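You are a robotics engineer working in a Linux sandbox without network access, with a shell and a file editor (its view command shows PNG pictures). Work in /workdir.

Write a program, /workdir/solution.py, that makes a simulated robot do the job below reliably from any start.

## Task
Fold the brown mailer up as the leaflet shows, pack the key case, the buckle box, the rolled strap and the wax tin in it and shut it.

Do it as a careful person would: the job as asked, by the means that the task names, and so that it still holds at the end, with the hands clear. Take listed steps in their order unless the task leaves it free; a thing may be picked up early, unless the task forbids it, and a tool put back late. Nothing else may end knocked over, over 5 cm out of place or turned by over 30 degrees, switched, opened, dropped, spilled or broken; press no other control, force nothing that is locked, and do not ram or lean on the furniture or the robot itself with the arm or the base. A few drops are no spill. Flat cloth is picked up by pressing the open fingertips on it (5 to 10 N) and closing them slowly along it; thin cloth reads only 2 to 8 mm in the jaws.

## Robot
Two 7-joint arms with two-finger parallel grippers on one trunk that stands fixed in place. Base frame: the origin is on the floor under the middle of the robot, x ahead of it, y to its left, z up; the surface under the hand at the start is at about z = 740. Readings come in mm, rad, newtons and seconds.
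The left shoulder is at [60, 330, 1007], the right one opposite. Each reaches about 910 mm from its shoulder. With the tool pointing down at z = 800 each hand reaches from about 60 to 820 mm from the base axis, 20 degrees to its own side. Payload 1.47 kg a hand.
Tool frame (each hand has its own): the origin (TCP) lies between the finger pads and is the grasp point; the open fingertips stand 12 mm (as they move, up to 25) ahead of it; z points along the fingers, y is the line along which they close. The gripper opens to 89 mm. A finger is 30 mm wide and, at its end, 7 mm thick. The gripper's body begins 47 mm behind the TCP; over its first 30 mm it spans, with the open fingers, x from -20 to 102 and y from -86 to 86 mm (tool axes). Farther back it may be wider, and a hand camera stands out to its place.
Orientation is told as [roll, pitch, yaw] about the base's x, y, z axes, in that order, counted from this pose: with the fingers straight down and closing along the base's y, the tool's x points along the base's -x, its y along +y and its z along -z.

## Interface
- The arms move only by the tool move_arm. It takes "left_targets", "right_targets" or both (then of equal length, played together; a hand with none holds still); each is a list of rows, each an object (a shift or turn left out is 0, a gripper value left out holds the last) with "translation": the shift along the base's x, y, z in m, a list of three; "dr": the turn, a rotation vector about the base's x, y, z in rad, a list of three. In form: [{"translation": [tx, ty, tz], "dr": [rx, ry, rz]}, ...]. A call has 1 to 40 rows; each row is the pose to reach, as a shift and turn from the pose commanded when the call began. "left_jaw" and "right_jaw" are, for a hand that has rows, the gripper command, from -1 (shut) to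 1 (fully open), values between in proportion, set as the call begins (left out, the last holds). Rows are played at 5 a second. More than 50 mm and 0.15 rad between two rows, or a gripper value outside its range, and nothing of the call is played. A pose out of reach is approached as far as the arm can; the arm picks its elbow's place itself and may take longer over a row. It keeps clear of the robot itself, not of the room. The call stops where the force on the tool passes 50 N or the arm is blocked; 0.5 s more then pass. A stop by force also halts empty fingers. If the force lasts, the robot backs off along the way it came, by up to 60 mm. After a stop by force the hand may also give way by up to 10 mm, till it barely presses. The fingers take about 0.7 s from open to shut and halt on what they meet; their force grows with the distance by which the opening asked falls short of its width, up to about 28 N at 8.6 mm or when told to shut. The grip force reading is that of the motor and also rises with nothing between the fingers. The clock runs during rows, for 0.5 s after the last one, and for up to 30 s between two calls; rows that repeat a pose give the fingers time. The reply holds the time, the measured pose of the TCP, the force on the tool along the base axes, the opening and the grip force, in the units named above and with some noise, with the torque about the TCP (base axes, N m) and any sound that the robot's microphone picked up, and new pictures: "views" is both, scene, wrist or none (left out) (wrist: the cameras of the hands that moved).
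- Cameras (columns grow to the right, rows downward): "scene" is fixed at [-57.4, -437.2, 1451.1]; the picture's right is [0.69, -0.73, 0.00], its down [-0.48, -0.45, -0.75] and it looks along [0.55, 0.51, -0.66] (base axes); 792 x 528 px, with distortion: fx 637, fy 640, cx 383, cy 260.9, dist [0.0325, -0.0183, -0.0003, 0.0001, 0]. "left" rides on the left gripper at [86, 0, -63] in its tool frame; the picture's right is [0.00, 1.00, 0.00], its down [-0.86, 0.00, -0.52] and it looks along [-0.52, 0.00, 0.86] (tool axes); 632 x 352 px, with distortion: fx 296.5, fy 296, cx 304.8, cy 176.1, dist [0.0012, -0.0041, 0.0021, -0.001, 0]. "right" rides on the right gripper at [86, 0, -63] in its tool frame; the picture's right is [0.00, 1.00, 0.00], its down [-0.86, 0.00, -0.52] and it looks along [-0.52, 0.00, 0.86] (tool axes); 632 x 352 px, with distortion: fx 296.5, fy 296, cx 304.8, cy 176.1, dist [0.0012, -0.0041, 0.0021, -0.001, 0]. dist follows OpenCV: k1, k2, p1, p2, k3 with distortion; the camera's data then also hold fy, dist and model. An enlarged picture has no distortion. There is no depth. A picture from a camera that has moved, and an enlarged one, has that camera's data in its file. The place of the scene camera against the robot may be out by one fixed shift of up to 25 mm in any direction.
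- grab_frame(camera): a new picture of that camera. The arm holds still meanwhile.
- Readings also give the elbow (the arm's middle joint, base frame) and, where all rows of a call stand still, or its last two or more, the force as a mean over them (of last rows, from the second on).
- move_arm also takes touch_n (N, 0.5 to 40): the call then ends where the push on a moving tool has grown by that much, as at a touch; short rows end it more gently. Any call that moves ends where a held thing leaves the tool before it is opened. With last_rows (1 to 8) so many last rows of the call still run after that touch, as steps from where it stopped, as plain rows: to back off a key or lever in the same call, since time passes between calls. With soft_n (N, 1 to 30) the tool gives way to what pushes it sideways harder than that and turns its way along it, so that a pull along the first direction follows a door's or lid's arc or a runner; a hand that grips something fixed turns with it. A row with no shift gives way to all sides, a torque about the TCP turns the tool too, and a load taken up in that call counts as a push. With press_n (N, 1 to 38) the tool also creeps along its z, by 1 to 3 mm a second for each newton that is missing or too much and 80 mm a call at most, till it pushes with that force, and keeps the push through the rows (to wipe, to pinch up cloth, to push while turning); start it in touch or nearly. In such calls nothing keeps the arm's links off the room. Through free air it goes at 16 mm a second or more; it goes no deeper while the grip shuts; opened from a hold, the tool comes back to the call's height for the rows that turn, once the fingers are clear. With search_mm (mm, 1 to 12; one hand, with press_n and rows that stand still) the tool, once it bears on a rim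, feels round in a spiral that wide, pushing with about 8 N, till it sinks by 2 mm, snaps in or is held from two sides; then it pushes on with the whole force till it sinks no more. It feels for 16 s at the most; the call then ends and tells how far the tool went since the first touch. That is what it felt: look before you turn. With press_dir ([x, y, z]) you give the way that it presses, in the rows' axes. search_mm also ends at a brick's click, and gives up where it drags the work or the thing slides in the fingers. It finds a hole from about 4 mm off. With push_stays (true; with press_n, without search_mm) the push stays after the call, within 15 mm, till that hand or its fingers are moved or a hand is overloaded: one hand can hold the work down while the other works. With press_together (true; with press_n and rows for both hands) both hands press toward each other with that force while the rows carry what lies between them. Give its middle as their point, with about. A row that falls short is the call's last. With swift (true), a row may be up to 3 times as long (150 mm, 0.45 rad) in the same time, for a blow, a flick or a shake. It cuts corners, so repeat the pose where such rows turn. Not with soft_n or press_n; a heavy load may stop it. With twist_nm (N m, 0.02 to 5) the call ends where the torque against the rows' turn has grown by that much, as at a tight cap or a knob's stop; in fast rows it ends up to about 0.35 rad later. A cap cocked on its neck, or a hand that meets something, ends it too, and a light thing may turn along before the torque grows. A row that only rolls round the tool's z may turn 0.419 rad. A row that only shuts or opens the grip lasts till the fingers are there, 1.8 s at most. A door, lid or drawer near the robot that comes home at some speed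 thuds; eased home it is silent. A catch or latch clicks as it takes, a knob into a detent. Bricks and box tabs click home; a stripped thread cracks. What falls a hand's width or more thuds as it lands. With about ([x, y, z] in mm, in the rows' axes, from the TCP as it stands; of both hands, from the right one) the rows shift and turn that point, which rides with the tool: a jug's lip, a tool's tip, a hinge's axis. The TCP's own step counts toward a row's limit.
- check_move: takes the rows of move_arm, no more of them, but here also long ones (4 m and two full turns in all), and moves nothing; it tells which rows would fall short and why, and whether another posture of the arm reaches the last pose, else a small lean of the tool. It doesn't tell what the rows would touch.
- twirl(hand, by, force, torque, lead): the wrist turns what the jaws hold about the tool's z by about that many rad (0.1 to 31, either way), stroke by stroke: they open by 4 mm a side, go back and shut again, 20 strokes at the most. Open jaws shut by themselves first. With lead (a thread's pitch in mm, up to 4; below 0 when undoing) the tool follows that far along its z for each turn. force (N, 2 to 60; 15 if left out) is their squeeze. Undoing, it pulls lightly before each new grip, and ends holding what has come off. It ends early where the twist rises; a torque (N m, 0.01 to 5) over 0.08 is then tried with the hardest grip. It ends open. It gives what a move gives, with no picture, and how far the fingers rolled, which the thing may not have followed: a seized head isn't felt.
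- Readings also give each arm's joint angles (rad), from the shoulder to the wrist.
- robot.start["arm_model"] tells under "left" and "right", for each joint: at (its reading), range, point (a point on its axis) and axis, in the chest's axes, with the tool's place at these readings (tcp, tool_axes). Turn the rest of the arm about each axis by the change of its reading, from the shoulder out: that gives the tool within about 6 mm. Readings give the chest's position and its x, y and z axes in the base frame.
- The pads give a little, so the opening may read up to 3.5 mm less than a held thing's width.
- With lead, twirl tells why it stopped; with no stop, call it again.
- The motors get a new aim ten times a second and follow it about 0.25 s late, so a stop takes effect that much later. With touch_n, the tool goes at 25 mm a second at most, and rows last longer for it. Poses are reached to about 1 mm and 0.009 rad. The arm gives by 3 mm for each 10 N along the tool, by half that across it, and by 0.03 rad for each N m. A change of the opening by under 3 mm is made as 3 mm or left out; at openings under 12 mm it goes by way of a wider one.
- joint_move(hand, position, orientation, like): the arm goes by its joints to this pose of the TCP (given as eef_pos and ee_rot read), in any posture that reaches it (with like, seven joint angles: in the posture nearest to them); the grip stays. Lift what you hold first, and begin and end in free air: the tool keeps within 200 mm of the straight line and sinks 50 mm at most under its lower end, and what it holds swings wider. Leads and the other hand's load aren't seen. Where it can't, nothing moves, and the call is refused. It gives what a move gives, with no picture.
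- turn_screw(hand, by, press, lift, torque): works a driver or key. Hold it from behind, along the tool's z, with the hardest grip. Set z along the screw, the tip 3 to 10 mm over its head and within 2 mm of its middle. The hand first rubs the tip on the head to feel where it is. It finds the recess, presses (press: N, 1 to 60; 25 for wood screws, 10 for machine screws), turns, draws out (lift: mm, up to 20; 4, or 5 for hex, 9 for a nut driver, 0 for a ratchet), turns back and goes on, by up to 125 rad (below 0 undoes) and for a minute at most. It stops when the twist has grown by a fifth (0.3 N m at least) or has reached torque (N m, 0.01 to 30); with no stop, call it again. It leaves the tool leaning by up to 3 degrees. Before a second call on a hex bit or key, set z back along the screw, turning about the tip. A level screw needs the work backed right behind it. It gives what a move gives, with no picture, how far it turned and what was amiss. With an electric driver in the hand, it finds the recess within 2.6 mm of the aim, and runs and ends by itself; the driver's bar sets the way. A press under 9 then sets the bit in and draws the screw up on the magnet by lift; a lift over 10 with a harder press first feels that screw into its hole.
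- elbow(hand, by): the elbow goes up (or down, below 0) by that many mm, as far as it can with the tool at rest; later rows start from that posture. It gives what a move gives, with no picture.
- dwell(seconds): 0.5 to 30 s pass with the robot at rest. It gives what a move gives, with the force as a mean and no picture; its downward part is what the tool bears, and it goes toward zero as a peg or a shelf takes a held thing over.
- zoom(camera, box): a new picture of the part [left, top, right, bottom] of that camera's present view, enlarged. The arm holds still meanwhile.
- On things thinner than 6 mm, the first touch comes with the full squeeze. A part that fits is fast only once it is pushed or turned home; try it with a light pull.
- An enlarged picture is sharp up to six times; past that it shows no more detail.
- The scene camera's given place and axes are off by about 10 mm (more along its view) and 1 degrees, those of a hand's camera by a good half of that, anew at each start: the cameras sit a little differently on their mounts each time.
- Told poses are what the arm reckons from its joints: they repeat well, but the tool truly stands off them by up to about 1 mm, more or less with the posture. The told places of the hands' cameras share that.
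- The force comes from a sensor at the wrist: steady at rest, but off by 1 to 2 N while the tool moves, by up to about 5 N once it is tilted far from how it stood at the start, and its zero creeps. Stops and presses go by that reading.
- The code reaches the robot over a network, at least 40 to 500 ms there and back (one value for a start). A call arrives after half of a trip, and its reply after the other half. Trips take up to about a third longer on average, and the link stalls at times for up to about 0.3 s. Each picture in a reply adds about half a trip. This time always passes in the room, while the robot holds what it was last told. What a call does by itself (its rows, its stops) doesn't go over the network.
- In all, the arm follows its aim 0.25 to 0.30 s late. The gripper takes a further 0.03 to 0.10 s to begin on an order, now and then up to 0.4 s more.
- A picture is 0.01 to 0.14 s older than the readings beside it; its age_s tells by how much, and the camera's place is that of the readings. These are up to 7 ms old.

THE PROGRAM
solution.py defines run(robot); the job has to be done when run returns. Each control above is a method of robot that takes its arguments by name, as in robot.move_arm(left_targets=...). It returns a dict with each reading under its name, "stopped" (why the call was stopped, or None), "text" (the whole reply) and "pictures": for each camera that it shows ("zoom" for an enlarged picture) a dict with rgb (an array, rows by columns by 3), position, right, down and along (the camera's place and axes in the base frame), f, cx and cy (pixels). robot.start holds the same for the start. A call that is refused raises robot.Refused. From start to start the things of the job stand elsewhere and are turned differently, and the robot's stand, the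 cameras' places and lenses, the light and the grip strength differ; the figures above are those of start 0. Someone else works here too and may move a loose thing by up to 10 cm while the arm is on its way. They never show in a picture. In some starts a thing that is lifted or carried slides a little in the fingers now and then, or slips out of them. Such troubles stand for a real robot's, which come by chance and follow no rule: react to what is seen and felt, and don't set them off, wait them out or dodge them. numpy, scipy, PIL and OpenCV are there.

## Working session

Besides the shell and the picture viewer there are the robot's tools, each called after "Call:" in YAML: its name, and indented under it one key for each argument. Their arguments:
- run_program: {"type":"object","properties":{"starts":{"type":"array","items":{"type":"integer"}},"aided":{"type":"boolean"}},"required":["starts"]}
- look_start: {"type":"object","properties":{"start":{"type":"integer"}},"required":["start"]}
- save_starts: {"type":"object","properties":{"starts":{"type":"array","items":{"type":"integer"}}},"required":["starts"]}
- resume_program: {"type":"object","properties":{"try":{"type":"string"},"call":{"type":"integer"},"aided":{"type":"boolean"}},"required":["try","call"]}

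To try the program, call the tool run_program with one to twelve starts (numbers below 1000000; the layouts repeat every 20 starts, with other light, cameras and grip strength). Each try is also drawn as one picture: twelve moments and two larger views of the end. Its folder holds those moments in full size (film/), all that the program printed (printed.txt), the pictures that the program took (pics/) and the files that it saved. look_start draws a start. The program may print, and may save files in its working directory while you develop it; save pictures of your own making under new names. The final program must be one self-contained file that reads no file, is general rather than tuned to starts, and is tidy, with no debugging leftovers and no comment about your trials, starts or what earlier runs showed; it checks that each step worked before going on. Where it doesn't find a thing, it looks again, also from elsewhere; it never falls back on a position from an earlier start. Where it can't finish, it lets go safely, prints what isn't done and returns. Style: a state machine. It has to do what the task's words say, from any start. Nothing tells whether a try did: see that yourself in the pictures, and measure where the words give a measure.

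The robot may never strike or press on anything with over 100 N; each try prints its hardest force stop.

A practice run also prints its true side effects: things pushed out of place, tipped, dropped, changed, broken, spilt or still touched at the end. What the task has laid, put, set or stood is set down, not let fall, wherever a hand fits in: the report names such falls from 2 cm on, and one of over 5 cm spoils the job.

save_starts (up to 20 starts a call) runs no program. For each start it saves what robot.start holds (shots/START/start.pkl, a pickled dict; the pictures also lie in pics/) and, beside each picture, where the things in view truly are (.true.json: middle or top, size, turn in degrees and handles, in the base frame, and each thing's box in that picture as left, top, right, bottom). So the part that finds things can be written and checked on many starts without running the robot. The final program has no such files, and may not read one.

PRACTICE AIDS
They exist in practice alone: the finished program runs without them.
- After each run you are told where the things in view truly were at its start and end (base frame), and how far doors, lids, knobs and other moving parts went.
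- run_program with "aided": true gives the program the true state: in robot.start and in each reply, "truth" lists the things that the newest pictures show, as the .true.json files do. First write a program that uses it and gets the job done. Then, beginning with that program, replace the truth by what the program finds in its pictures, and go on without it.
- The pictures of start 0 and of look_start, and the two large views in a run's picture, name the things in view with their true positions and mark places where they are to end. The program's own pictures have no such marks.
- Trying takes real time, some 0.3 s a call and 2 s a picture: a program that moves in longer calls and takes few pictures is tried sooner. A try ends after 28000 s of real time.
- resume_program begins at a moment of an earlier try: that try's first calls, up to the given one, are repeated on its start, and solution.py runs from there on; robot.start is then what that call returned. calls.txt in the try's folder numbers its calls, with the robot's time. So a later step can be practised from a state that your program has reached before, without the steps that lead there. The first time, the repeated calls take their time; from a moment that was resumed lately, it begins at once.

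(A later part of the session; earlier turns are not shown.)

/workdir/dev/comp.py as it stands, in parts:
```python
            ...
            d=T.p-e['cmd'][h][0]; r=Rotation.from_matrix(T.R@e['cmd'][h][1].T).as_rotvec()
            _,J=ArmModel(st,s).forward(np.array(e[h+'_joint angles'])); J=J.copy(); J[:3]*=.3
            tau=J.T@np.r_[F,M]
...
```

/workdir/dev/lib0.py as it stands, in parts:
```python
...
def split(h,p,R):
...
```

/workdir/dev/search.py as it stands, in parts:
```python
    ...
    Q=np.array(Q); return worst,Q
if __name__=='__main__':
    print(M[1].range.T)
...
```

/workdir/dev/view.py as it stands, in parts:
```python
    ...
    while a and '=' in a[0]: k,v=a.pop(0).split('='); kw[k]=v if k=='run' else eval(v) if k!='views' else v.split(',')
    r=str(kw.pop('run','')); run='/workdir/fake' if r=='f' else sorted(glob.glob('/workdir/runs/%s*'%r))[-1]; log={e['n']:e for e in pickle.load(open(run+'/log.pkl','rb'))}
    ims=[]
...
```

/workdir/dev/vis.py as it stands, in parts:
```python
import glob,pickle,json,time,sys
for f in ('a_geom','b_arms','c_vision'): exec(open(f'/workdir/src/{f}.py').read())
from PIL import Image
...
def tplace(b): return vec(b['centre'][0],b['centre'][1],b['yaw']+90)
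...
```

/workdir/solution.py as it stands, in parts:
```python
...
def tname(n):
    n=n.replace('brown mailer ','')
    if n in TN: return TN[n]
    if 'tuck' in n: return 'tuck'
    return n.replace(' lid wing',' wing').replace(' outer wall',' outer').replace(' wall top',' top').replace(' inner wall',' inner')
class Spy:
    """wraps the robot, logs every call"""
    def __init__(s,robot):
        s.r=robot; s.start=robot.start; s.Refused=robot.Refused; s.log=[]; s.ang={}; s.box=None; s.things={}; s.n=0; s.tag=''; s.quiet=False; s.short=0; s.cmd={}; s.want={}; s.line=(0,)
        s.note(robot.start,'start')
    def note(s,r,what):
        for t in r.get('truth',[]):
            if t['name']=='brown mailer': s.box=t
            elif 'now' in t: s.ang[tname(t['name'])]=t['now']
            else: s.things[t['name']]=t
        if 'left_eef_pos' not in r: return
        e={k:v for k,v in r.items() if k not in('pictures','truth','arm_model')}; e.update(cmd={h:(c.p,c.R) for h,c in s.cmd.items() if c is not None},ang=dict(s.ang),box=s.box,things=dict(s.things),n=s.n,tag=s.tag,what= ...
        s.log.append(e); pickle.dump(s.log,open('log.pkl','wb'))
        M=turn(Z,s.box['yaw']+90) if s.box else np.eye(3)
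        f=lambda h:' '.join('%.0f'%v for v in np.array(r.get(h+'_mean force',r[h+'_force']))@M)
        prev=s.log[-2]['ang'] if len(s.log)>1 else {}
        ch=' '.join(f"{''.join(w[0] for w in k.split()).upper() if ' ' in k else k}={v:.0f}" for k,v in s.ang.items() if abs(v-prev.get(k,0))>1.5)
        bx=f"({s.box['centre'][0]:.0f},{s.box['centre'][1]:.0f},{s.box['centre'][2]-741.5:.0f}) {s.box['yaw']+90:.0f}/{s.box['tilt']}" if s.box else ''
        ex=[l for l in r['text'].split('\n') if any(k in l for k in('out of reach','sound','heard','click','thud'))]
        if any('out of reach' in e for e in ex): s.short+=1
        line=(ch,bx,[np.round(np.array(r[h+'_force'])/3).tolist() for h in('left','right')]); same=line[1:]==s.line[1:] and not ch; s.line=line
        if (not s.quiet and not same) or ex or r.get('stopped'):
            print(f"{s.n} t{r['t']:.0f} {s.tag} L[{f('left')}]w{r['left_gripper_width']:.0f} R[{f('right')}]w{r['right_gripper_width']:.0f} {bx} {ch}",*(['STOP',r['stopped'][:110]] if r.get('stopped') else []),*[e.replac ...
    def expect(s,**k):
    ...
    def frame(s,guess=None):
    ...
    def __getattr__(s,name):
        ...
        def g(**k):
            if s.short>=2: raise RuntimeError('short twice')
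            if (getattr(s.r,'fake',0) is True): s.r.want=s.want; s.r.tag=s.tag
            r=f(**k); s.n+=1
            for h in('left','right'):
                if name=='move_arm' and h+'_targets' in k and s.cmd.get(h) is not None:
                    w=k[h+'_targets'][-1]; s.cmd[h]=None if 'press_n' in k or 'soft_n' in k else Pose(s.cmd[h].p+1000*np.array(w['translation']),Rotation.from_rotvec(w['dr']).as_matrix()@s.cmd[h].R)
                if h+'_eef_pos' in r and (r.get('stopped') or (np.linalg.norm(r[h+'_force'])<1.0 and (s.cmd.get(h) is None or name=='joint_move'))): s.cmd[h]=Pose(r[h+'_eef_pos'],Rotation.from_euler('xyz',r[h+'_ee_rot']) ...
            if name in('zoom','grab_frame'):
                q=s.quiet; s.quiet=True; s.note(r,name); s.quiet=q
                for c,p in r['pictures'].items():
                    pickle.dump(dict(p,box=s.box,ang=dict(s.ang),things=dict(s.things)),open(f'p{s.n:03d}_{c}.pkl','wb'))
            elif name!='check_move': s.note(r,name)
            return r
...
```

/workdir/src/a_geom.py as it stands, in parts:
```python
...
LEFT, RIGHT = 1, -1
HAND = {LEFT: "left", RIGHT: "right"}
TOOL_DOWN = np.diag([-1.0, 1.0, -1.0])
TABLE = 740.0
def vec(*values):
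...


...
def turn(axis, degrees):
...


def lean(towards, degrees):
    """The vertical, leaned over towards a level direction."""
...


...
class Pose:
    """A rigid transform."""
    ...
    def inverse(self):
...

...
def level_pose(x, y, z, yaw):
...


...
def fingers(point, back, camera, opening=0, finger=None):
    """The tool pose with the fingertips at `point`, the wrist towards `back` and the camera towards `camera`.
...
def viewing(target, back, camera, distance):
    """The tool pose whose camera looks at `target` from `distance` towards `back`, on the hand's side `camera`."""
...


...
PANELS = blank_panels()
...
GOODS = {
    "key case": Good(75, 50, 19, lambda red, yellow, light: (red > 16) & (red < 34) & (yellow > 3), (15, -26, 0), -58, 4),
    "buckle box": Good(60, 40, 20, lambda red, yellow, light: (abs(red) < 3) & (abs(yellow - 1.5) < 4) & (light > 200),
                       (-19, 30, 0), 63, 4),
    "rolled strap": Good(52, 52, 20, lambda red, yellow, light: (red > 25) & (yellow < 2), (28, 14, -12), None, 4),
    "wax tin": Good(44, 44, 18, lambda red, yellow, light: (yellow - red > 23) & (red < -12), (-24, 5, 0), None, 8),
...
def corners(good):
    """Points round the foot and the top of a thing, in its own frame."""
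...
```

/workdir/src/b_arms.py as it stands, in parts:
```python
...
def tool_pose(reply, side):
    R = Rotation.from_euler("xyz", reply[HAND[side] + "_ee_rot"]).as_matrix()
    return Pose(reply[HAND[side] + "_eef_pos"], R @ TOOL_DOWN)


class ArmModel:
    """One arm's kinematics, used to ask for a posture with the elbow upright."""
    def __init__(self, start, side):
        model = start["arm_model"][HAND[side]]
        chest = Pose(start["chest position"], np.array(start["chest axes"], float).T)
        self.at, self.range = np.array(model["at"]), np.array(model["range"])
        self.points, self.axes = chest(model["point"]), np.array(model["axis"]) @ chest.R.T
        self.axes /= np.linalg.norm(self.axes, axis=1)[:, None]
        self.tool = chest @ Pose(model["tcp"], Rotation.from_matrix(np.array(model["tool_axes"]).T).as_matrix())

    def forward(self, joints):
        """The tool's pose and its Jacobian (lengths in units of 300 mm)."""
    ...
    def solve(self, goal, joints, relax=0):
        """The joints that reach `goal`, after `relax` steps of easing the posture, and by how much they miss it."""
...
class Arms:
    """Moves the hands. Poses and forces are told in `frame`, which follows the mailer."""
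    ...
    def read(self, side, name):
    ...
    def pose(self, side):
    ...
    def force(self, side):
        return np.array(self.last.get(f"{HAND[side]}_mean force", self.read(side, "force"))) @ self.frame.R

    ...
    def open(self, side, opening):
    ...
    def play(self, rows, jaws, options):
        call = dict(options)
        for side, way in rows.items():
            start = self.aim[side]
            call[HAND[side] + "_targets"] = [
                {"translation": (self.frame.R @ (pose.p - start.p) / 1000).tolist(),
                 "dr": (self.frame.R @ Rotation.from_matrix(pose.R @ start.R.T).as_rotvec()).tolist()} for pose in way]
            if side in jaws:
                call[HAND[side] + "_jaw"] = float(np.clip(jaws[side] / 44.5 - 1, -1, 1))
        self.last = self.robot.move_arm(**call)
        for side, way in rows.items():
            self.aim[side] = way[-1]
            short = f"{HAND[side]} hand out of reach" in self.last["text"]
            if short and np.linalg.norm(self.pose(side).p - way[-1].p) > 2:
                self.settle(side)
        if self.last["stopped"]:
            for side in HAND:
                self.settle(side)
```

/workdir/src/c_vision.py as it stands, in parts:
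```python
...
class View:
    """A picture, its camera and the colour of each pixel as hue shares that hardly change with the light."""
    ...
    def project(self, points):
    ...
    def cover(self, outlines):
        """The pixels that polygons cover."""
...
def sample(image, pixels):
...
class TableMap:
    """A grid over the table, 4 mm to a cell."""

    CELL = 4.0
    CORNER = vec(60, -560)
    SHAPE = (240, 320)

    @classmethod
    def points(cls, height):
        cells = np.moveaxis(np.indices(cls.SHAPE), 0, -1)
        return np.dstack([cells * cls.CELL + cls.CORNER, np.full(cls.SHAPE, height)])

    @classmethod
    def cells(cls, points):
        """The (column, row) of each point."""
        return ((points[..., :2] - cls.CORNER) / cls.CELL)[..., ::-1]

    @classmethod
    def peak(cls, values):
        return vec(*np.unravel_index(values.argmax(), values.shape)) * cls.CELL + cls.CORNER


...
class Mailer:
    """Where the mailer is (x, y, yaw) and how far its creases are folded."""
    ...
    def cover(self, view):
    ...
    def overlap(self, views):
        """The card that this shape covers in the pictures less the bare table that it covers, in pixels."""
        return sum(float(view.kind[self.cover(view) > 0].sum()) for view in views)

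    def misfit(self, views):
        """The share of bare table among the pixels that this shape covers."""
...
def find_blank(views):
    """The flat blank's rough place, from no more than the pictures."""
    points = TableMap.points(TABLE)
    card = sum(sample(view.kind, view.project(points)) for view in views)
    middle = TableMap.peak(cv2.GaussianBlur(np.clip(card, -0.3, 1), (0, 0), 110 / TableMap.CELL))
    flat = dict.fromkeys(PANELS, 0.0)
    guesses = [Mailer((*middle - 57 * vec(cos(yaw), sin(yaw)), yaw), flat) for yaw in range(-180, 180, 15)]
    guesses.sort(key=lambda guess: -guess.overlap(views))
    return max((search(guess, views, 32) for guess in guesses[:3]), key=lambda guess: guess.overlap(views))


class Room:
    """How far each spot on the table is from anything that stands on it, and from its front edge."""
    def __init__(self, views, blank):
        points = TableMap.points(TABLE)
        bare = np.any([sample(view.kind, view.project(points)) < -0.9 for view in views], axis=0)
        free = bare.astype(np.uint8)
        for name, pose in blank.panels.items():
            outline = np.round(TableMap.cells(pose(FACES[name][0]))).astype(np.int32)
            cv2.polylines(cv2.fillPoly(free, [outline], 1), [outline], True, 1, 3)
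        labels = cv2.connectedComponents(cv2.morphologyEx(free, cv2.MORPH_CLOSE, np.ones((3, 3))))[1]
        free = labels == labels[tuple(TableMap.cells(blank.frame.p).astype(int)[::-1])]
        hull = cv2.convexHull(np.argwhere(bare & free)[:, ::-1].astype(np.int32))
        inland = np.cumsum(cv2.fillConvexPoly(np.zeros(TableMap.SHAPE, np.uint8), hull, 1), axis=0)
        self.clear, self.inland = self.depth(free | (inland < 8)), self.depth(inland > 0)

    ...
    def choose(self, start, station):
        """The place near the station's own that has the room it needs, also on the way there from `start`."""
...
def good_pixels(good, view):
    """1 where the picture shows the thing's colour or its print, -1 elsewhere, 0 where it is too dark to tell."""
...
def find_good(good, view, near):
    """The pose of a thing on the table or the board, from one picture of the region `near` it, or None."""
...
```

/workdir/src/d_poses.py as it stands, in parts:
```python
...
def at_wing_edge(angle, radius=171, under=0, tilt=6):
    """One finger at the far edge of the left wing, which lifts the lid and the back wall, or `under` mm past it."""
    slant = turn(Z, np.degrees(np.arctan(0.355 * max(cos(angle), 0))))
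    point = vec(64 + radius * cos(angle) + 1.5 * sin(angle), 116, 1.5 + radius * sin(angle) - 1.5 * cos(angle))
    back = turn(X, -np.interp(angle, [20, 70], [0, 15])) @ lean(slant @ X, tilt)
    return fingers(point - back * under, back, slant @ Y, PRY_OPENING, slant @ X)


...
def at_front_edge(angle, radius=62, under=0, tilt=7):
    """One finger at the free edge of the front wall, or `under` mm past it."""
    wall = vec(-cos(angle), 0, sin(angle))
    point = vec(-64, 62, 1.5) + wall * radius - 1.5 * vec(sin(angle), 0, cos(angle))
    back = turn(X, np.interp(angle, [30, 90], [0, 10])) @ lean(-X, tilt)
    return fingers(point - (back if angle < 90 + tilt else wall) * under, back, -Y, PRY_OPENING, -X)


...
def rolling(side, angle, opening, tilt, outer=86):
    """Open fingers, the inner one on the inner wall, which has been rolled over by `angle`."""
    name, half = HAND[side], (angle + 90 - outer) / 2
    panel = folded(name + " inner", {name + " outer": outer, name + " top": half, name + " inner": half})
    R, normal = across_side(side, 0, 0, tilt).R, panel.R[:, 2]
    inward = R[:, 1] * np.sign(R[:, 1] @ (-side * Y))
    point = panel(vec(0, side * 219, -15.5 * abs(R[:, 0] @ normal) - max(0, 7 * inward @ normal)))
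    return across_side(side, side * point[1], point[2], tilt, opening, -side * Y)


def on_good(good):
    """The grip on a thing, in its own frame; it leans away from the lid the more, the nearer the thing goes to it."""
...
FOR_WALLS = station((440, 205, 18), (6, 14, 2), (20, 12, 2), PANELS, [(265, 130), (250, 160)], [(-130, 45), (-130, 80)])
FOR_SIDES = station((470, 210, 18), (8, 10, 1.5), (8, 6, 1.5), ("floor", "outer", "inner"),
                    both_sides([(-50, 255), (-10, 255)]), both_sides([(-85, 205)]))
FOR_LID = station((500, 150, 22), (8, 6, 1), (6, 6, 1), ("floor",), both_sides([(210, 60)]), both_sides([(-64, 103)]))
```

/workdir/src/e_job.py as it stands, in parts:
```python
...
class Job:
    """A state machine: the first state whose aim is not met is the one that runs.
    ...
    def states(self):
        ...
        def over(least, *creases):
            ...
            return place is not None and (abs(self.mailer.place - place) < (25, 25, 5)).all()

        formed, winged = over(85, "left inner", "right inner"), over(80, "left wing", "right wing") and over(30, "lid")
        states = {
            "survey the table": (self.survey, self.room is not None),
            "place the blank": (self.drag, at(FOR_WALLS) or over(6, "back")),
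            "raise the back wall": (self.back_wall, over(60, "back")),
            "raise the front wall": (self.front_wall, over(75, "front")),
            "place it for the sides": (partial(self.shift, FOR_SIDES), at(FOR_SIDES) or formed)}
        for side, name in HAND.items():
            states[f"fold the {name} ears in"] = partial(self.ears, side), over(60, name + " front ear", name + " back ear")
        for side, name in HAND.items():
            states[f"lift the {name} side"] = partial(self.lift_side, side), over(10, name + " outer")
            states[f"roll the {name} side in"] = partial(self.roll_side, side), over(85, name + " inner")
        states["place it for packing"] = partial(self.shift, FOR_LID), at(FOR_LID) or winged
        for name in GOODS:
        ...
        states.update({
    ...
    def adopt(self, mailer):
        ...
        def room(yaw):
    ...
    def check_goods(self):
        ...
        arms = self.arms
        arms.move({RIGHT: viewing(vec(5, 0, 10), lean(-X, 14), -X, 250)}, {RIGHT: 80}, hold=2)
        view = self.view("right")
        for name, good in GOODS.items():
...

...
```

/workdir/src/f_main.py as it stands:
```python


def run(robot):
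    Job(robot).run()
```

```bash
cd /workdir; mkdir -p old/dev2; cp dev/*.py dev/mk.sh old/dev2/; cat > dev/mk.sh <<'E'
#!/bin/bash
# mk.sh final | mk.sh [VAR=value ...]
cd /workdir; S="src/a_geom.py src/b_arms.py src/c_vision.py src/d_poses.py src/e_job.py"
if [ "$1" = final ]; then cat $S src/f_main.py > solution.py; else cat $S dev/dbg.py dev/main.py > solution.py; for a in "$@"; do echo "$a" >> solution.py; done; fi
E
cat > dev/dbg.py <<'E'

# ---- development aids
import pickle, time, traceback
np.set_printoptions(precision=1, suppress=True, linewidth=200)
def trace(*a):
    with open('trace.txt','a') as f: print(*a,file=f)
def tname(n):
    n=n.replace('brown mailer ','')
    if n in('front wall','back wall'): return n.split()[0]
    if 'tuck' in n: return 'tuck'
    return n.replace(' lid wing',' wing').replace(' outer wall',' outer').replace(' wall top',' top').replace(' inner wall',' inner')
def abbr(k): return ''.join(w[0] for w in k.split()).upper() if ' ' in k else k
class Spy:
    """wraps the robot, logs every call"""
    def __init__(s,robot,n=0):
        s.r=robot; s.start=robot.start; s.Refused=robot.Refused; s.log=[]; s.ang={}; s.box=None; s.things={}; s.n=n; s.tag=''; s.line=(0,); s.job=None; s.t=0; s.shorts=[]
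        s.note(robot.start,'start')
    def dump(s): pickle.dump(s.log,open('log.pkl','wb'))
    def note(s,r,what):
        old=dict(s.things)
        for t in r.get('truth',[]):
            if t['name']=='brown mailer': s.box=t
            elif 'now' in t: s.ang[tname(t['name'])]=t['now']
            else: s.things[t['name']]=t
        for k,t in s.things.items():
            if k in old and 'centre' in t and np.abs(np.subtract(t['centre'],old[k]['centre'])).max()>3 and not(s.job and s.job.held==k): trace('   MOVED',k,old[k]['centre'],'->',t['centre'],t.get('yaw'),t.get('tilt'))
        if 'left_eef_pos' not in r: return
        s.t=r['t']; j=s.job
        e={k:v for k,v in r.items() if k not in('pictures','truth','arm_model')}; e.update(ang=dict(s.ang),box=s.box,things=dict(s.things),n=s.n,tag=s.tag,what=what,belief=(j.mailer.place,j.mailer.angles) if j and j.mailer else None)
        s.log.append(e)
        if s.n%25==0: s.dump()
        M=j.arms.frame.R if j else np.eye(3)
        f=lambda h:' '.join('%.0f'%v for v in np.array(r.get(h+'_mean force',r[h+'_force']))@M)
        prev=s.log[-2]['ang'] if len(s.log)>1 else {}
        ch=' '.join(f"{abbr(k)}={v:.0f}" for k,v in s.ang.items() if abs(v-prev.get(k,0))>1.5)
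        bx=f"({s.box['centre'][0]:.0f},{s.box['centre'][1]:.0f},{s.box['centre'][2]-741.5:.0f}) {s.box['yaw']+90:.0f}/{s.box['tilt']}" if s.box else ''
        ex=[l for l in r['text'].split('\n') if any(k in l for k in('out of reach','sound','heard','click','thud'))]
        if any('out of reach' in e for e in ex): s.shorts.append((s.n,s.tag))
        line=(ch,bx,[np.round(np.array(r[h+'_force'])/3).tolist()+[round(r[h+'_gripper_width']/2)] for h in('left','right')]); same=line[1:]==s.line[1:] and not ch; s.line=line
        if not same or ex or r.get('stopped'):
            trace(f"{s.n} t{r['t']:.0f} L[{f('left')}]w{r['left_gripper_width']:.0f} R[{f('right')}]w{r['right_gripper_width']:.0f} {bx} {ch}",*(['STOP',r['stopped'][:90]] if r.get('stopped') else []),*[e.replace('out of reach, approached as far as the arm can','SHORT')[:170] for e in ex])
    def place(s): return vec(s.box['centre'][0],s.box['centre'][1],(s.box['yaw']+270)%360-180)
    def __getattr__(s,name):
        f=getattr(s.r,name)
        def g(**k):
            s.n+=1
            r=f(**k)
            if name!='check_move': s.note(r,name)
            return r
        return g
E
cat > dev/main.py <<'E'

GUIDE=False; RESUME=None; STOP=None; GIVEUP=3
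class Quit(Exception): pass
class DevJob(Job):
    def __init__(s,robot):
        Job.__init__(s,robot); robot.job=s; s.looks=[]; s.snaps=[]; s.troubles=0; s.shot=[]
    def snap(s):
        P=lambda p:(p.p.tolist(),p.R.tolist())
        return dict(n=s.robot.n,tag=s.robot.tag,mounts={k:v.tolist() for k,v in s.mounts.items()},mailer=s.mailer and (s.mailer.place.tolist(),{k:float(v) for k,v in s.mailer.angles.items()}),unseen={k:float(v) for k,v in s.unseen.items()},
            places=[s.places[id(k)].tolist() if id(k) in s.places else None for k in (FOR_WALLS,FOR_SIDES,FOR_LID)],goods={k:P(v) for k,v in s.goods.items()},packed=sorted(s.packed),checked=sorted(s.checked),board=list(map(float,s.board)))
    def restore(s,d):
        s.mounts={k:np.array(v) for k,v in d['mounts'].items()}; s.adopt(Mailer(*d['mailer'])); s.unseen=d['unseen']; s.places={id(k):np.array(v) for k,v in zip((FOR_WALLS,FOR_SIDES,FOR_LID),d['places']) if v}
        s.goods={k:Pose(v[0],np.array(v[1])) for k,v in d['goods'].items()}; s.packed=set(d['packed']); s.checked=set(d['checked']); s.board=np.array(d['board'])
        s.room=Room.__new__(Room); s.room.clear,s.room.inland=[cv2.resize(np.array(a,np.float32),TableMap.SHAPE[::-1]) for a in d['room']]
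    def save(s):
        s.robot.dump(); pickle.dump(dict(looks=s.looks,snaps=s.snaps,room=s.room and (s.room.clear,s.room.inland)),open('looks.pkl','wb'))
    def wrap(s,name,f):
        def g():
            s.robot.tag=name; s.snaps.append(s.snap()); s.save(); trace(f'== {name} at call {s.robot.n} t{s.robot.t:.0f}')
            if name==STOP or s.troubles>=GIVEUP: raise Quit()
            try: f()
            except (Trouble,s.robot.Refused) as e: s.troubles+=1; trace('!! ',repr(e)); print(f'[{s.robot.n}] ',end=''); raise
        return g
    def states(s): return {k:(s.wrap(k,f),met) for k,(f,met) in Job.states(s).items()}
    def recover(s): s.wrap('recover',lambda:Job.recover(s))()
    def view(s,name):
        v=Job.view(s,name); s.shot.append((s.robot.n,name)); s.lastviews=(getattr(s,'lastviews',[])+[v])[-2:]
        s.looks.append(dict(kind='view',n=s.robot.n,name=name,tag=s.robot.tag,things=dict(s.robot.things),held=s.held,mount=v.mount,tool=(tool_pose(s.arms.last,RIGHT).p,tool_pose(s.arms.last,RIGHT).R)))
        return v
    def judged(s,f,kind):
        r=s.robot; before=s.mailer; unseen=dict(s.unseen); s.shot=[]; t=time.process_time(); err=None
        try: f()
        except Trouble as e: err=e
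        dt=time.process_time()-t; m=s.mailer
        s.looks.append(dict(kind=kind,shots=s.shot,tag=r.tag,before=before and (before.place,before.angles),unseen=unseen,after=m and (m.place,m.angles),truth=r.box and (r.place(),dict(r.ang)),mounts=dict(s.mounts),err=str(err)))
        if m is not None:
            msg=f'   {kind} {m.place} misfit {m.misfit(s.lastviews):.3f} {dt:.1f}s'
            if r.box:
                d=m.place-r.place(); bad={abbr(k):(round(v),round(r.ang[k])) for k,v in m.angles.items() if abs(v-r.ang.get(k,v))>4}
                msg+=f' err {d} {bad or ""}'
                if GUIDE and (err or np.abs(d[:2]).max()>2.5 or abs(d[2])>1.2):
                    msg+=f' GUIDED {err}'; print(r.n,r.tag,msg); s.adopt(Mailer(r.place(),{**m.angles,**r.ang})); s.unseen={}; err=None
            trace(msg)
        if err: raise err
    def look(s): s.judged(lambda:Job.look(s),'look')
    def measure(s): s.judged(lambda:Job.measure(s),'measure')
    def survey(s): s.judged(lambda:Job.survey(s),'survey')
    def goal_frame(s,st):
        r=Job.goal_frame(s,st); trace('   goal',r[0]); return r
_fg=fit_good
def fit_good(good,views,guess,*a):
    p,sh=_fg(good,views,guess,*a); name=[k for k,g in GOODS.items() if g is good][0]; t=SPY.things.get(name)
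    if not(a and a[0]==(8,8,0,16)): trace(f'   good {name} {p.p} {p.yaw:.1f} share {sh:.2f} moved {p.p-guess.p}',*(['err',p(Z*good.height/2)-t['centre'],'%.1f'%((p.yaw-t['yaw']+90)%180-90)] if t else []))
    return p,sh
def run(robot):
    global SPY
    robot=SPY=Spy(robot,RESUME['n'] if RESUME else 0); job=DevJob(robot)
    if RESUME: job.restore(RESUME)
    try: job.run()
    except Quit: pass
    finally:
        job.save(); print('end',robot.tag,'call',robot.n,'t',round(robot.t),'shorts',robot.shorts)
E
cat > dev/res.py <<'E'
# res.py RUN 'state name' [k-th] -> prints call number, appends RESUME to solution.py
import sys,pickle,glob,cv2,numpy as np
run=sorted(glob.glob('/workdir/runs/%s*'%sys.argv[1]))[-1]; D=pickle.load(open(run+'/looks.pkl','rb'))
d=[s for s in D['snaps'] if sys.argv[2] in s['tag']][int(sys.argv[3]) if len(sys.argv)>3 else 0]
d['room']=[np.round(cv2.resize(a,(80,60),interpolation=cv2.INTER_AREA)).astype(int).tolist() for a in D['room']]
open('/workdir/solution.py','a').write('RESUME=%r\n'%d); print(run.split('/')[-1],'call',d['n'],d['tag'])
E
cat > dev/fake.py <<'E'
import sys,pickle,json,glob,os
G={}; exec(open('/workdir/solution.py').read(),G); globals().update({k:v for k,v in G.items() if k[:2]!='__'})
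COL={'key case':(220,125,85),'buckle box':(220,220,215),'rolled strap':(205,55,78),'wax tin':(55,140,85)}
class Fake:
    class Refused(Exception): pass
    def __init__(s,n):
        s.start=pickle.load(open(f'/workdir/shots/{n}/start.pkl','rb')); D={}
        for f in glob.glob(f'/workdir/shots/{n}/pics/*.true.json'):
            for t in json.load(open(f))['things']: D[t['name']]=t
        s.D=D; s.r=dict(s.start); s.pic=s.r.pop('pictures'); b=D['brown mailer']; s.blank=Mailer((*b['centre'][:2],b['yaw']+90),dict.fromkeys(PANELS,0.))
        s.goods={k:level_pose(*D[k]['centre'][:2],749,D[k]['yaw']) if k in D else level_pose(420+90*i,-300,749,0) for i,k in enumerate(GOODS)}
        s.m={h:ArmModel(s.start,h) for h in HAND}; s.q={h:np.array(s.r[HAND[h]+'_joint angles']) for h in HAND}
        s.cmd={h:tool_pose(s.r,h) for h in HAND}; s.trace=[]; s.snaps=[]
    def reply(s,text=''):
        for h in HAND:
            n=HAND[h]; s.r[n+'_eef_pos']=s.cmd[h].p.tolist(); s.r[n+'_ee_rot']=Rotation.from_matrix(s.cmd[h].R@TOOL_DOWN).as_euler('xyz').tolist(); s.r[n+'_joint angles']=s.q[h].tolist()
        s.r['text']=text; return dict(s.r)
    def ik(s,h,goal):
        m=s.m[h]; q=s.q[h]
        for i in range(25):
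            t,J=m.forward(q); e=np.append((goal.p-t.p)/300,Rotation.from_matrix(goal.R@t.R.T).as_rotvec())
            if np.linalg.norm(e)<1e-3: break
            d=J.T@np.linalg.solve(J@J.T+1e-3*np.eye(6),e); q=np.clip(q+d*min(1,.2/np.abs(d).max()),m.range[:,0],m.range[:,1])
        s.q[h]=q; return 300*np.linalg.norm(e)
    def move_arm(s,**k):
        text=''; P={h:[s.cmd[h]] for h in HAND}; spy=G['SPY']; j=spy.job
        for h in HAND:
            rows=k.get(HAND[h]+'_targets')
            if not rows: continue
            assert len(rows)<=40; p0=s.cmd[h]; prev=p0; n=len(rows)
            if HAND[h]+'_jaw' in k:
                w=(k[HAND[h]+'_jaw']+1)*44.5
                if w==0: w=GOODS[spy.tag[9:]].width if spy.tag[:4]=='pack' else 9.5 if spy.tag[:4]=='roll' and HAND[h] in spy.tag and s.cmd[h].p[2]<810 else 3 if spy.tag[:8] in('place it','fold the') and 'ears' not in spy.tag else 0
                s.r[HAND[h]+'_gripper_width']=w
            for i,r in enumerate(rows):
                g=Pose(p0.p+1000*np.array(r['translation']),Rotation.from_rotvec(r['dr']).as_matrix()@p0.R)
                assert np.linalg.norm(g.p-prev.p)<=50 and Rotation.from_matrix(g.R@prev.R.T).magnitude()<=.15,(i,g.p-prev.p,Rotation.from_matrix(g.R@prev.R.T).magnitude()); prev=g
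                P[h].append(g); e=s.ik(h,g); s.trace.append((h,s.q[h].copy(),spy.tag,g))
                if e>3 and not text: text=f"{HAND[h]} arm out of reach row {i} by {e:.0f} q={np.round(s.q[h],2).tolist()}"
            s.cmd[h]=prev
        s.r['t']+=n*.2+.7
        F=j.arms.frame.inverse()
        for i in range(1,n+1): s.snaps.append((spy.n,spy.tag,i,dict(j.mailer.angles) if j.mailer else {},dict(j.unseen),[(F@P[h][min(i,len(P[h])-1)],s.r[HAND[h]+'_gripper_width']) for h in HAND]))
        return s.reply(text)
    def joint_move(s,hand,position,orientation,like):
        h=LEFT if hand=='left' else RIGHT; q0=s.q[h]; s.q[h]=np.array(like); s.cmd[h]=Pose(position,Rotation.from_euler('xyz',orientation).as_matrix()@TOOL_DOWN); e=s.ik(h,s.cmd[h]); s.r['t']+=1.5+np.abs(q0-s.q[h]).max()
        s.trace.append((h,s.q[h].copy(),G['SPY'].tag,s.cmd[h]))
        return s.reply(f'{hand} arm out of reach {e:.0f}' if e>3 else '')
    def dwell(s,seconds): s.r['t']+=seconds; return s.reply()
    def grab_frame(s,camera):
        p=dict(s.pic[camera]); j=G['SPY'].job; s.r['t']+=.3
        if camera!='scene':
            T=s.cmd[LEFT if camera=='left' else RIGHT]; A=T.R@turn(Y,-31.2)
            p.update(position=T(vec(86,0,-63)),right=A[:,1],down=-A[:,0],along=A[:,2])
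            v=View(camera,p); im=np.zeros_like(p['rgb']); im[:]=(66,94,78)
            if 'spares board' in s.D:
                b=s.D['spares board']; im[v.cover([v.project(level_pose(*b['centre'][:2],749,b['yaw'])([(90,95,0),(-90,95,0),(-90,-95,0),(90,-95,0)]))])>0]=(185,156,114)
            im[(j.mailer or s.blank).cover(v)>0]=(170,143,107)
            for k,g in GOODS.items():
                T=j.goods[k] if k in j.packed else s.cmd[RIGHT]@on_good(g).inverse() if j.held==k else s.goods[k]
                im[v.cover([cv2.convexHull(v.project(T(corners(g))).astype(np.float32))[:,0]])>0]=COL[k]
            p['rgb']=im
        return dict(pictures={camera:p})
def patch():
    def bearing(self,side,pose,force): p=Pose(pose.p,pose.R); p.force=force; return p
    Arms.bearing=bearing; mv=Arms.move
    def move(self,ways,*a,**k):
        self.ff=getattr(self,'ff',{})
        for h,w in ways.items(): self.ff[h]=-getattr(w[-1] if isinstance(w,list) else w,'force',np.zeros(3))
        mv(self,ways,*a,**k)
    Arms.move=move; Arms.force=lambda self,h:self.ff.get(h,np.zeros(3))
    Arms.press=lambda self,h,pose,force:self.move({h:[pose+Z*12,pose+Z*3,pose]},hold=12)
if __name__=='__main__':
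    os.makedirs('/workdir/fake',exist_ok=True); os.chdir('/workdir/fake'); open('trace.txt','w'); patch()
    f=Fake(int(sys.argv[1])); G['run'](f)
    pickle.dump([(n,t,i,a,u,[((T.p,T.R),w) for T,w in H]) for n,t,i,a,u,H in f.snaps],open('snaps.pkl','wb'))
    for h in HAND:
        Q=np.array([q for k,q,*_ in f.trace if k==h]); print(HAND[h],'min',np.round(Q.min(0),1).tolist(),'max',np.round(Q.max(0),1).tolist())
E
dev/mk.sh; time python3 dev/fake.py 11; cut -c1-170 fake/trace.txt | grep -v '^[0-9]* t[0-9]* L[^S]*[0-9] *$' | grep -v '^[0-9]* t[0-9]* L.*w[0-9]*  *$'
```

```text
end check the box call 390 t 854 shorts [(323, 'check the goods'), (325, 'fold the wings in')]
left min [-0.8, -0.8, -0.6, 1.4, -0.7, -0.0, -1.8] max [0.7, 0.7, 1.3, 3.1, 1.7, 1.5, 2.1]
right min [-0.2, -0.3, -1.2, -0.1, -0.7, -0.4, -3.1] max [1.9, 1.4, 0.7, 2.5, 1.4, 2.4, 2.6]
== survey the table at call 0 t0
   survey [425.1 231.8 -17. ] misfit 0.001 7.4s
== place the blank at call 23 t39
   look [424.8 232.4 -16.9] misfit 0.001 0.3s
   goal [440. 205.  18.]
== raise the back wall at call 33 t58
   look [440.1 204.6  18.1] misfit 0.001 0.4s
== raise the front wall at call 61 t138
   look [440.2 204.7  18.1] misfit 0.001 0.5s
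== place it for the sides at call 89 t219
   look [440.  205.3  18.1] misfit 0.005 0.5s
   goal [470. 210.  18.]
== fold the left ears in at call 100 t236
   look [468.9 211.1  17.9] misfit 0.003 0.5s
== fold the right ears in at call 118 t286
   look [468.9 210.   18. ] misfit 0.002 0.6s
== lift the left side at call 136 t336
   look [468.7 210.3  18.1] misfit 0.004 0.5s
== roll the left side in at call 155 t377
   look [469.1 210.9  18.1] misfit 0.002 0.6s
== lift the right side at call 182 t435
   look [468.6 210.5  18.2] misfit 0.002 0.6s
== roll the right side in at call 201 t477
   look [468.4 210.1  18.2] misfit 0.004 0.6s
== place it for packing at call 222 t521
   look [468.4 209.6  18.3] misfit 0.002 0.4s
   goal [500. 150.  22.]
== pack the key case at call 233 t539
   good key case [ 455.6 -229.3  752. ] 82.0 share 0.96 moved [-2.1 -0.2  7. ]
   good key case [ 456.  -230.4  749.8] 82.0 share 1.00 moved [ 0.4 -1.1 -2.2]
   look [499.9 150.1  22. ] misfit 0.004 0.5s
   good key case [524.5 132.  823.8] 22.0 share 1.00 moved [ 0.9  0.4 -0.2]
== pack the buckle box at call 261 t593
   good buckle box [ 547.3 -245.1  751. ] 82.0 share 0.99 moved [-2.7 -1.1  6. ]
   good buckle box [ 546.8 -245.   750.2] 82.0 share 0.98 moved [-0.5  0.1 -0.8]
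   look [499.8 150.2  22. ] misfit 0.005 0.5s
   good buckle box [471.6 171.2 823.8] 22.0 share 1.00 moved [ 0.7  0.3 -0.2]
== pack the rolled strap at call 284 t635
   good rolled strap [ 562.5 -149.   747. ] 0.0 share 1.02 moved [ 0. -2.  2.]
   good rolled strap [ 561.  -149.   749.2] 0.0 share 1.01 moved [-1.5  0.   2.2]
   look [499.6 150.2  21.9] misfit 0.004 0.5s
   good rolled strap [521.3 173.8 824. ] 9.9 share 1.01 moved [1.  0.2 0. ]
== pack the wax tin at call 303 t665
   good wax tin [ 471.5 -129.5  748. ] 0.0 share 1.03 moved [ 0.  -1.5  3. ]
   good wax tin [ 471.5 -130.   748. ] 0.0 share 1.01 moved [ 0.  -0.5  0. ]
   look [499.6 150.4  21.8] misfit 0.005 0.5s
   good wax tin [476.6 146.6 823.5] 21.8 share 1.01 moved [ 1.2  0.5 -0.5]
== check the goods at call 322 t694
323 t696 L[0 0 0]w0 R[0 0 0]w80   right arm out of reach row 2 by 17 q=[0.76, 1.26, 0.17, 0.21, -0.03, 1.91, -2.7]
   good key case [536.3 102.8 743. ] 21.0 share 1.01 moved [0.7 0.8 0. ]
   good buckle box [459.3 202.4 743. ] 22.0 share 1.02 moved [0.7 0.8 0. ]
   good rolled strap [521.2 174.3 743. ] 9.9 share 1.02 moved [0.9 0.7 0. ]
   good wax tin [476.2 146.9 743. ] 21.8 share 1.02 moved [0.7 0.8 0. ]
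== fold the wings in at call 324 t696
325 t699 L[0 0 0]w26 R[0 0 0]w26   right arm out of reach row 0 by 19 q=[0.75, 1.15, 0.14, 0.41, 0.0, 1.83, -2.7]
   look [498.7 150.   21.8] misfit 0.004 0.4s
== fold the tuck at call 350 t758
   look [498.7 149.3  22.1] misfit 0.004 0.5s
== shut the lid at call 365 t793
   look [495.5 147.7  22.1] misfit 0.003 0.5s
== check the box at call 381 t839
   measure [495.3 148.1  22.1] misfit 0.013 4.1s
real	0m34.758s
user	0m34.614s
sys	0m0.516s
```

```bash
cd /workdir; python3 - <<'E'
s=open('src/e_job.py').read()
s=s.replace('''        arms.move({RIGHT: viewing(vec(5, 0, 10), lean(-X, 14), -X, 250)}, {RIGHT: 80}, hold=2)
''','''        over = fingers(vec(-12, 12, 125), Z, Y)
        arms.move({RIGHT: [Pose((-30, 0, 135), arms.aim[RIGHT].R), Pose((-30, 0, 135), over.R), over]}, {RIGHT: 0}, hold=2)
''')
open('src/e_job.py','w').write(s)
E
sed -i "s/('a_geom','b_arms','c_vision')/('a_geom','b_arms','c_vision','d_poses')/" dev/vis.py
cat > dev/v5.py <<'E'
exec(open('/workdir/dev/vis.py').read())
ims=[]
for st in (0,1,4,7,13,19):
    d=pickle.load(open(f'runs/055_start{st}/cal.pkl','rb')); S=[p for p in d['shots'] if p['side'] and p['tag']!='start']
    V=[View(HAND[p['side']],p) for p in S]; t=time.time()
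    mounts={'left':np.zeros(6),'right':np.zeros(6)}; m0=find_blank(V[:2]); m,u=fit(m0,V,mounts,(14,12,5,2)); R=Room(V,m)
    P=[m.place]
    for k in (FOR_WALLS,FOR_SIDES,FOR_LID): P.append(R.choose(P[-1],k))
    print(st,m0.place,m.place,'unsure %.2f misfit %.3f'%(u,m.misfit(V)),P[1:],'%.1fs'%(time.time()-t))
    im=np.dstack([np.where(R.clear>0,np.clip(100+R.clear*2,0,255),0),np.where(R.inland>0,200,60)*(R.clear>0),np.full(R.clear.shape,60)]).astype(np.uint8)
    im=cv2.resize(im,None,fx=2,fy=2,interpolation=cv2.INTER_NEAREST)
    for p,k,c in zip(P,(FOR_WALLS,FOR_WALLS,FOR_SIDES,FOR_LID),((255,255,255),(255,0,0),(0,0,255),(0,0,0))):
        for q in TableMap.cells(level_pose(*p[:2],740,p[2])(k.needs)): cv2.circle(im,tuple((q*2).astype(int).tolist()),1,c,-1)
    ims.append(im[::-1,::-1][:,60:560])
Image.fromarray(np.vstack([np.hstack(ims[:3]),np.hstack(ims[3:])])).save('pics/v.png')
E
python3 dev/v5.py
```

```text
0 [456.64 185.5   18.  ] [454.01 188.76  17.89] unsure 0.43 misfit 0.000 [array([440., 205.,  18.]), array([470., 210.,  18.]), array([500., 150.,  22.])] 2.9s
1 [553.69 250.31 -37.5 ] [550.46 245.55 -38.08] unsure 0.43 misfit 0.000 [array([472., 205.,  18.]), array([470., 210.,  18.]), array([500., 150.,  22.])] 2.9s
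4 [405. 252.   2.] [400.93 253.57   1.83] unsure 0.43 misfit 0.000 [array([422., 191.,  18.]), array([470., 210.,  18.]), array([500., 150.,  22.])] 2.9s
7 [377.  318.   13.5] [380.89 315.58  13.47] unsure 0.47 misfit 0.001 [array([440., 205.,  18.]), array([464., 213.,  18.]), array([500., 150.,  22.])] 3.0s
13 [383.  260.   -8.5] [380.34 257.94  -8.27] unsure 0.44 misfit 0.000 [array([412.34, 207.94,  19.73]), array([470., 210.,  18.]), array([496., 150.,  22.])] 3.0s
19 [ 84.94 586.75 -59.  ] [ 91.91 592.42 -61.34] unsure 4.17 misfit 0.036 [array([205.91, 608.42, -45.84]), array([404.,  26.,   8.]), array([438., -46.,  10.])] 2.9s
```

View /workdir/pics/v.png

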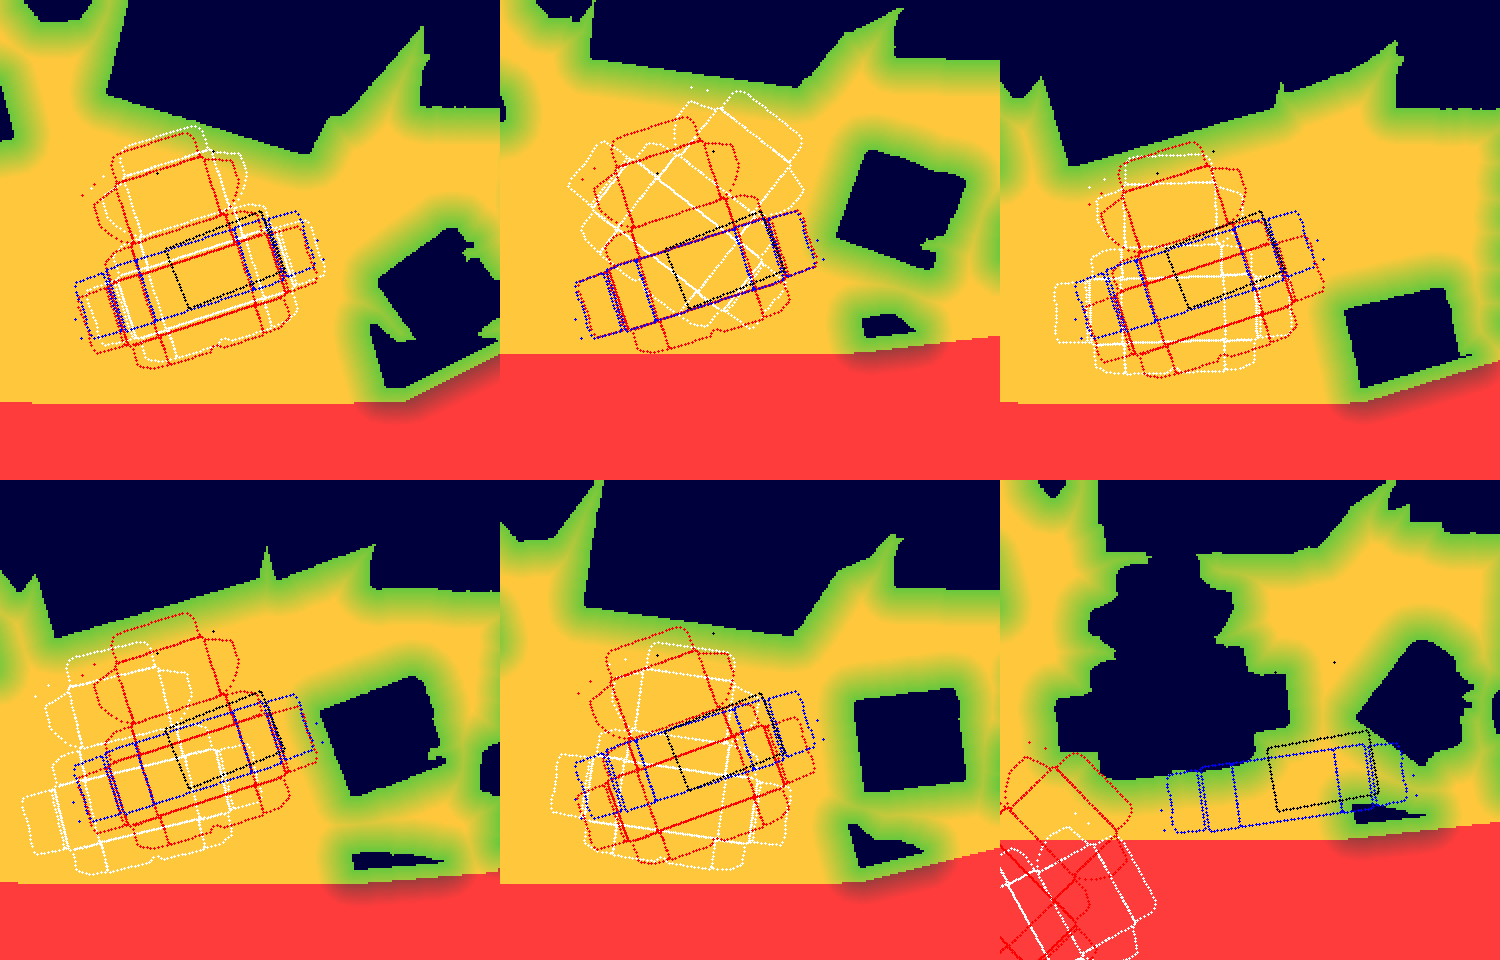

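```bash
cd /workdir; python3 - <<'E'
s=open('src/c_vision.py').read()
s=s.replace('''    @classmethod
    def peak(cls, values):''','''    @classmethod
    def kinds(cls, views):
        """What each view shows at each cell."""
        return np.array([sample(view.kind, view.project(cls.points(TABLE))) for view in views])

    @classmethod
    def hull(cls, region):
        outline = cv2.convexHull(np.argwhere(region)[:, ::-1].astype(np.int32))
        return cv2.fillConvexPoly(np.zeros(cls.SHAPE, np.uint8), outline, 1)

    @classmethod
    def peak(cls, values):''')
s=s.replace('''    points = TableMap.points(TABLE)
    card = sum(sample(view.kind, view.project(points)) for view in views)
    middle = TableMap.peak(cv2.GaussianBlur(np.clip(card, -0.3, 1), (0, 0), 110 / TableMap.CELL))
''','''    kinds = TableMap.kinds(views).sum(0)
    card = np.clip(kinds, -0.3, 1) * TableMap.hull(cv2.blur(kinds, (9, 9)) < -0.8)
    middle = TableMap.peak(cv2.GaussianBlur(card, (0, 0), 110 / TableMap.CELL))
''')
s=s.replace('''        points = TableMap.points(TABLE)
        bare = np.any([sample(view.kind, view.project(points)) < -0.9 for view in views], axis=0)
''','''        bare = TableMap.kinds(views).min(0) < -0.9
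''')
s=s.replace('''        hull = cv2.convexHull(np.argwhere(bare & free)[:, ::-1].astype(np.int32))
        inland = np.cumsum(cv2.fillConvexPoly(np.zeros(TableMap.SHAPE, np.uint8), hull, 1), axis=0)
''','''        inland = np.cumsum(TableMap.hull(bare & free), axis=0)
''')
open('src/c_vision.py','w').write(s)
E
python3 dev/v5.py; cat > dev/v6.py <<'E'
exec(open('/workdir/dev/vis.py').read())
for n in range(20):
    st=pickle.load(open(f'shots/{n}/start.pkl','rb')); V=[View(k,p) for k,p in st['pictures'].items()]
    b=[t for f in glob.glob(f'shots/{n}/pics/*.true.json') for t in json.load(open(f))['things'] if t['name']=='brown mailer'][0]
    T={t['name']:t for t in json.load(open(f'shots/{n}/pics/000_right.true.json'))['things']}; v=[v for v in V if v.name=='right'][0]; out=[]; t0=time.time()
    for k,g in GOODS.items():
        p=find_good(g,v,vec(470,-210)); vis=k in T and 'box' in T[k] and T[k]['box'][1]>3
        out.append('-' if p is None and not vis else 'MISS' if p is None else 'FALSE' if k not in T else '%.0f/%.0f'%(np.linalg.norm(p.p[:2]-T[k]['centre'][:2]),((p.yaw-T[k]['yaw']+90)%180-90)*(g.length!=g.width)))
    print(n,np.round(find_blank(V).place-tplace(b)),out,'%.1f'%(time.time()-t0))
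E
python3 dev/v6.py
```

```text
0 [456.64 185.5   18.  ] [454.01 188.76  17.89] unsure 0.43 misfit 0.000 [array([440., 205.,  18.]), array([470., 210.,  18.]), array([500., 150.,  22.])] 3.1s
1 [553.69 250.31 -37.5 ] [550.46 245.55 -38.08] unsure 0.43 misfit 0.000 [array([472., 205.,  18.]), array([470., 210.,  18.]), array([500., 150.,  22.])] 2.7s
4 [405. 252.   2.] [400.93 253.57   1.83] unsure 0.43 misfit 0.000 [array([422., 191.,  18.]), array([470., 210.,  18.]), array([500., 150.,  22.])] 2.3s
7 [376.94 319.25  13.5 ] [380.89 315.57  13.47] unsure 0.47 misfit 0.001 [array([440., 205.,  18.]), array([464., 213.,  18.]), array([500., 150.,  22.])] 2.3s
13 [383.  260.   -8.5] [380.34 257.94  -8.27] unsure 0.44 misfit 0.000 [array([412.34, 207.94,  19.73]), array([470., 210.,  18.]), array([496., 150.,  22.])] 3.2s
19 [550.94 259.25   6.  ] [549.76 254.16   6.16] unsure 0.44 misfit 0.000 [array([471.76, 204.16,  18.16]), array([470., 210.,  18.]), array([500., 150.,  22.])] 2.4s
0 [ 2. -2. -0.] ['3/-2', '3/1', '4/0', 'MISS'] 2.0
1 [-4.  0. -0.] ['9/2', '9/2', '4/0', 'MISS'] 2.0
2 [ 1. -5.  0.] ['4/1', '1/0', '3/0', '-'] 2.4
3 [-8.  2.  1.] ['6/0', '9/2', '7/0', '4/0'] 2.4
4 [ 1.  2. -0.] ['-', '-', '3/-0', 'MISS'] 3.2
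5 [10.  2.  0.] ['-', '-', '4/0', 'MISS'] 3.1
6 [-2.  2.  0.] ['5/-1', '6/0', '5/-0', 'MISS'] 2.8
7 [  6. -11.   0.] ['MISS', '8/-1', '9/-0', 'MISS'] 2.4
8 [-2. -0. -0.] ['-', '-', '668/0', '-'] 3.0
9 [1. 2. 1.] ['11/-1', '13/-1', '9/-0', 'MISS'] 2.5
10 [ 5. -5.  0.] ['1/-0', '2/-2', '4/0', 'MISS'] 2.4
11 [-2. -2.  0.] ['5/-1', '7/0', '11/-0', 'MISS'] 2.3
12 [-5.  2.  1.] ['-', '-', '-', '-'] 2.6
13 [ 1. -7. -0.] ['4/1', '7/0', '11/-0', 'MISS'] 2.4
14 [-7. -2.  0.] ['3/2', '3/1', '2/-0', 'MISS'] 3.0
15 [ 6.  5. -0.] ['6/-2', '8/-2', '6/-0', '7/-0'] 2.7
16 [ 2. -1.  0.] ['11/-1', '8/-1', '8/0', 'MISS'] 2.6
17 [ -6. -14.   0.] ['7/2', '8/0', '6/0', 'MISS'] 2.7
18 [ 1.  3. -0.] ['5/1', '-', '-', '2/-0'] 2.7
19 [-3.  3.  1.] ['12/1', '7/1', '5/-0', 'MISS'] 2.5<string>:304: RuntimeWarning: invalid value encountered in scalar divide
```

```bash
cd /workdir; cat > dev/v7.py <<'E'
exec(open('/workdir/dev/vis.py').read())
ims=[];ms=[]
for n in (0,1,3,5,6,7,9,10,11,13,14,16):
    st=pickle.load(open(f'shots/{n}/start.pkl','rb')); p=st['pictures']['right']; v=View('right',p)
    t={t['name']:t for t in json.load(open(f'shots/{n}/pics/000_right.true.json'))['things']}['wax tin']; l,u,r,d=t['box']; cx,cy=(l+r)//2,max(35,(u+d)//2); sl=(slice(cy-35,cy+35),slice(cx-35,cx+35))
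    g=(v.yellow-v.red)[sl]; ims.append(np.vstack([p['rgb'][sl],np.dstack([np.clip(g*6,0,255)]*3).astype(np.uint8),np.dstack([127+127*good_pixels(GOODS['wax tin'],v)[sl]]*3).astype(np.uint8)]))
    G=p['rgb'][sl].astype(float); k=g>np.percentile(g,93); print(n,'%.1f %.1f'%(np.median(v.red[sl][k]),np.median(v.yellow[sl][k])),np.median(G[k],0),'table',np.median(p['rgb'][v.kind<0],0),np.percentile((v.yellow-v.red)[v.kind<0],[1,50,99]))
Image.fromarray(cv2.resize(np.hstack(ims),None,fx=1.8,fy=1.8)).save('pics/v.png')
E
python3 dev/v7.py
```

```text
0 -21.7 16.3 [ 72. 136.  89.] table [ 80. 107.  92.] [13.16 16.52 18.39]
1 -17.6 13.3 [ 82. 138.  94.] table [69. 93. 77.] [13.35 16.52 18.91]
3 -21.0 15.5 [ 66. 131.  96.] table [68. 97. 91.] [13.18 16.52 18.79]
5 -20.5 15.3 [ 69. 127.  83.] table [71. 97. 81.] [13.79 16.51 18.58]
6 -25.1 18.1 [ 45. 103.  70.] table [58. 83. 77.] [13.07 16.51 19.08]
7 -26.8 18.7 [ 55. 127.  79.] table [ 74. 103.  88.] [13.32 16.51 18.59]
9 -23.2 16.6 [ 64. 137.  96.] table [ 77. 107.  99.] [13.35 16.51 18.58]
10 -21.2 15.5 [ 68. 127.  84.] table [66. 89. 77.] [13.14 16.54 18.44]
11 -20.5 14.9 [ 76. 145.  96.] table [69. 97. 81.] [13.15 16.51 18.96]
13 -22.8 16.5 [ 79. 157. 100.] table [ 87. 118.  99.] [13.39 16.5  19.15]
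14 -24.0 17.3 [ 66. 133.  83.] table [ 79. 106.  89.] [13.16 16.5  18.78]
16 -23.6 16.8 [ 61. 131.  86.] table [68. 97. 85.] [13.22 16.53 18.82]
```

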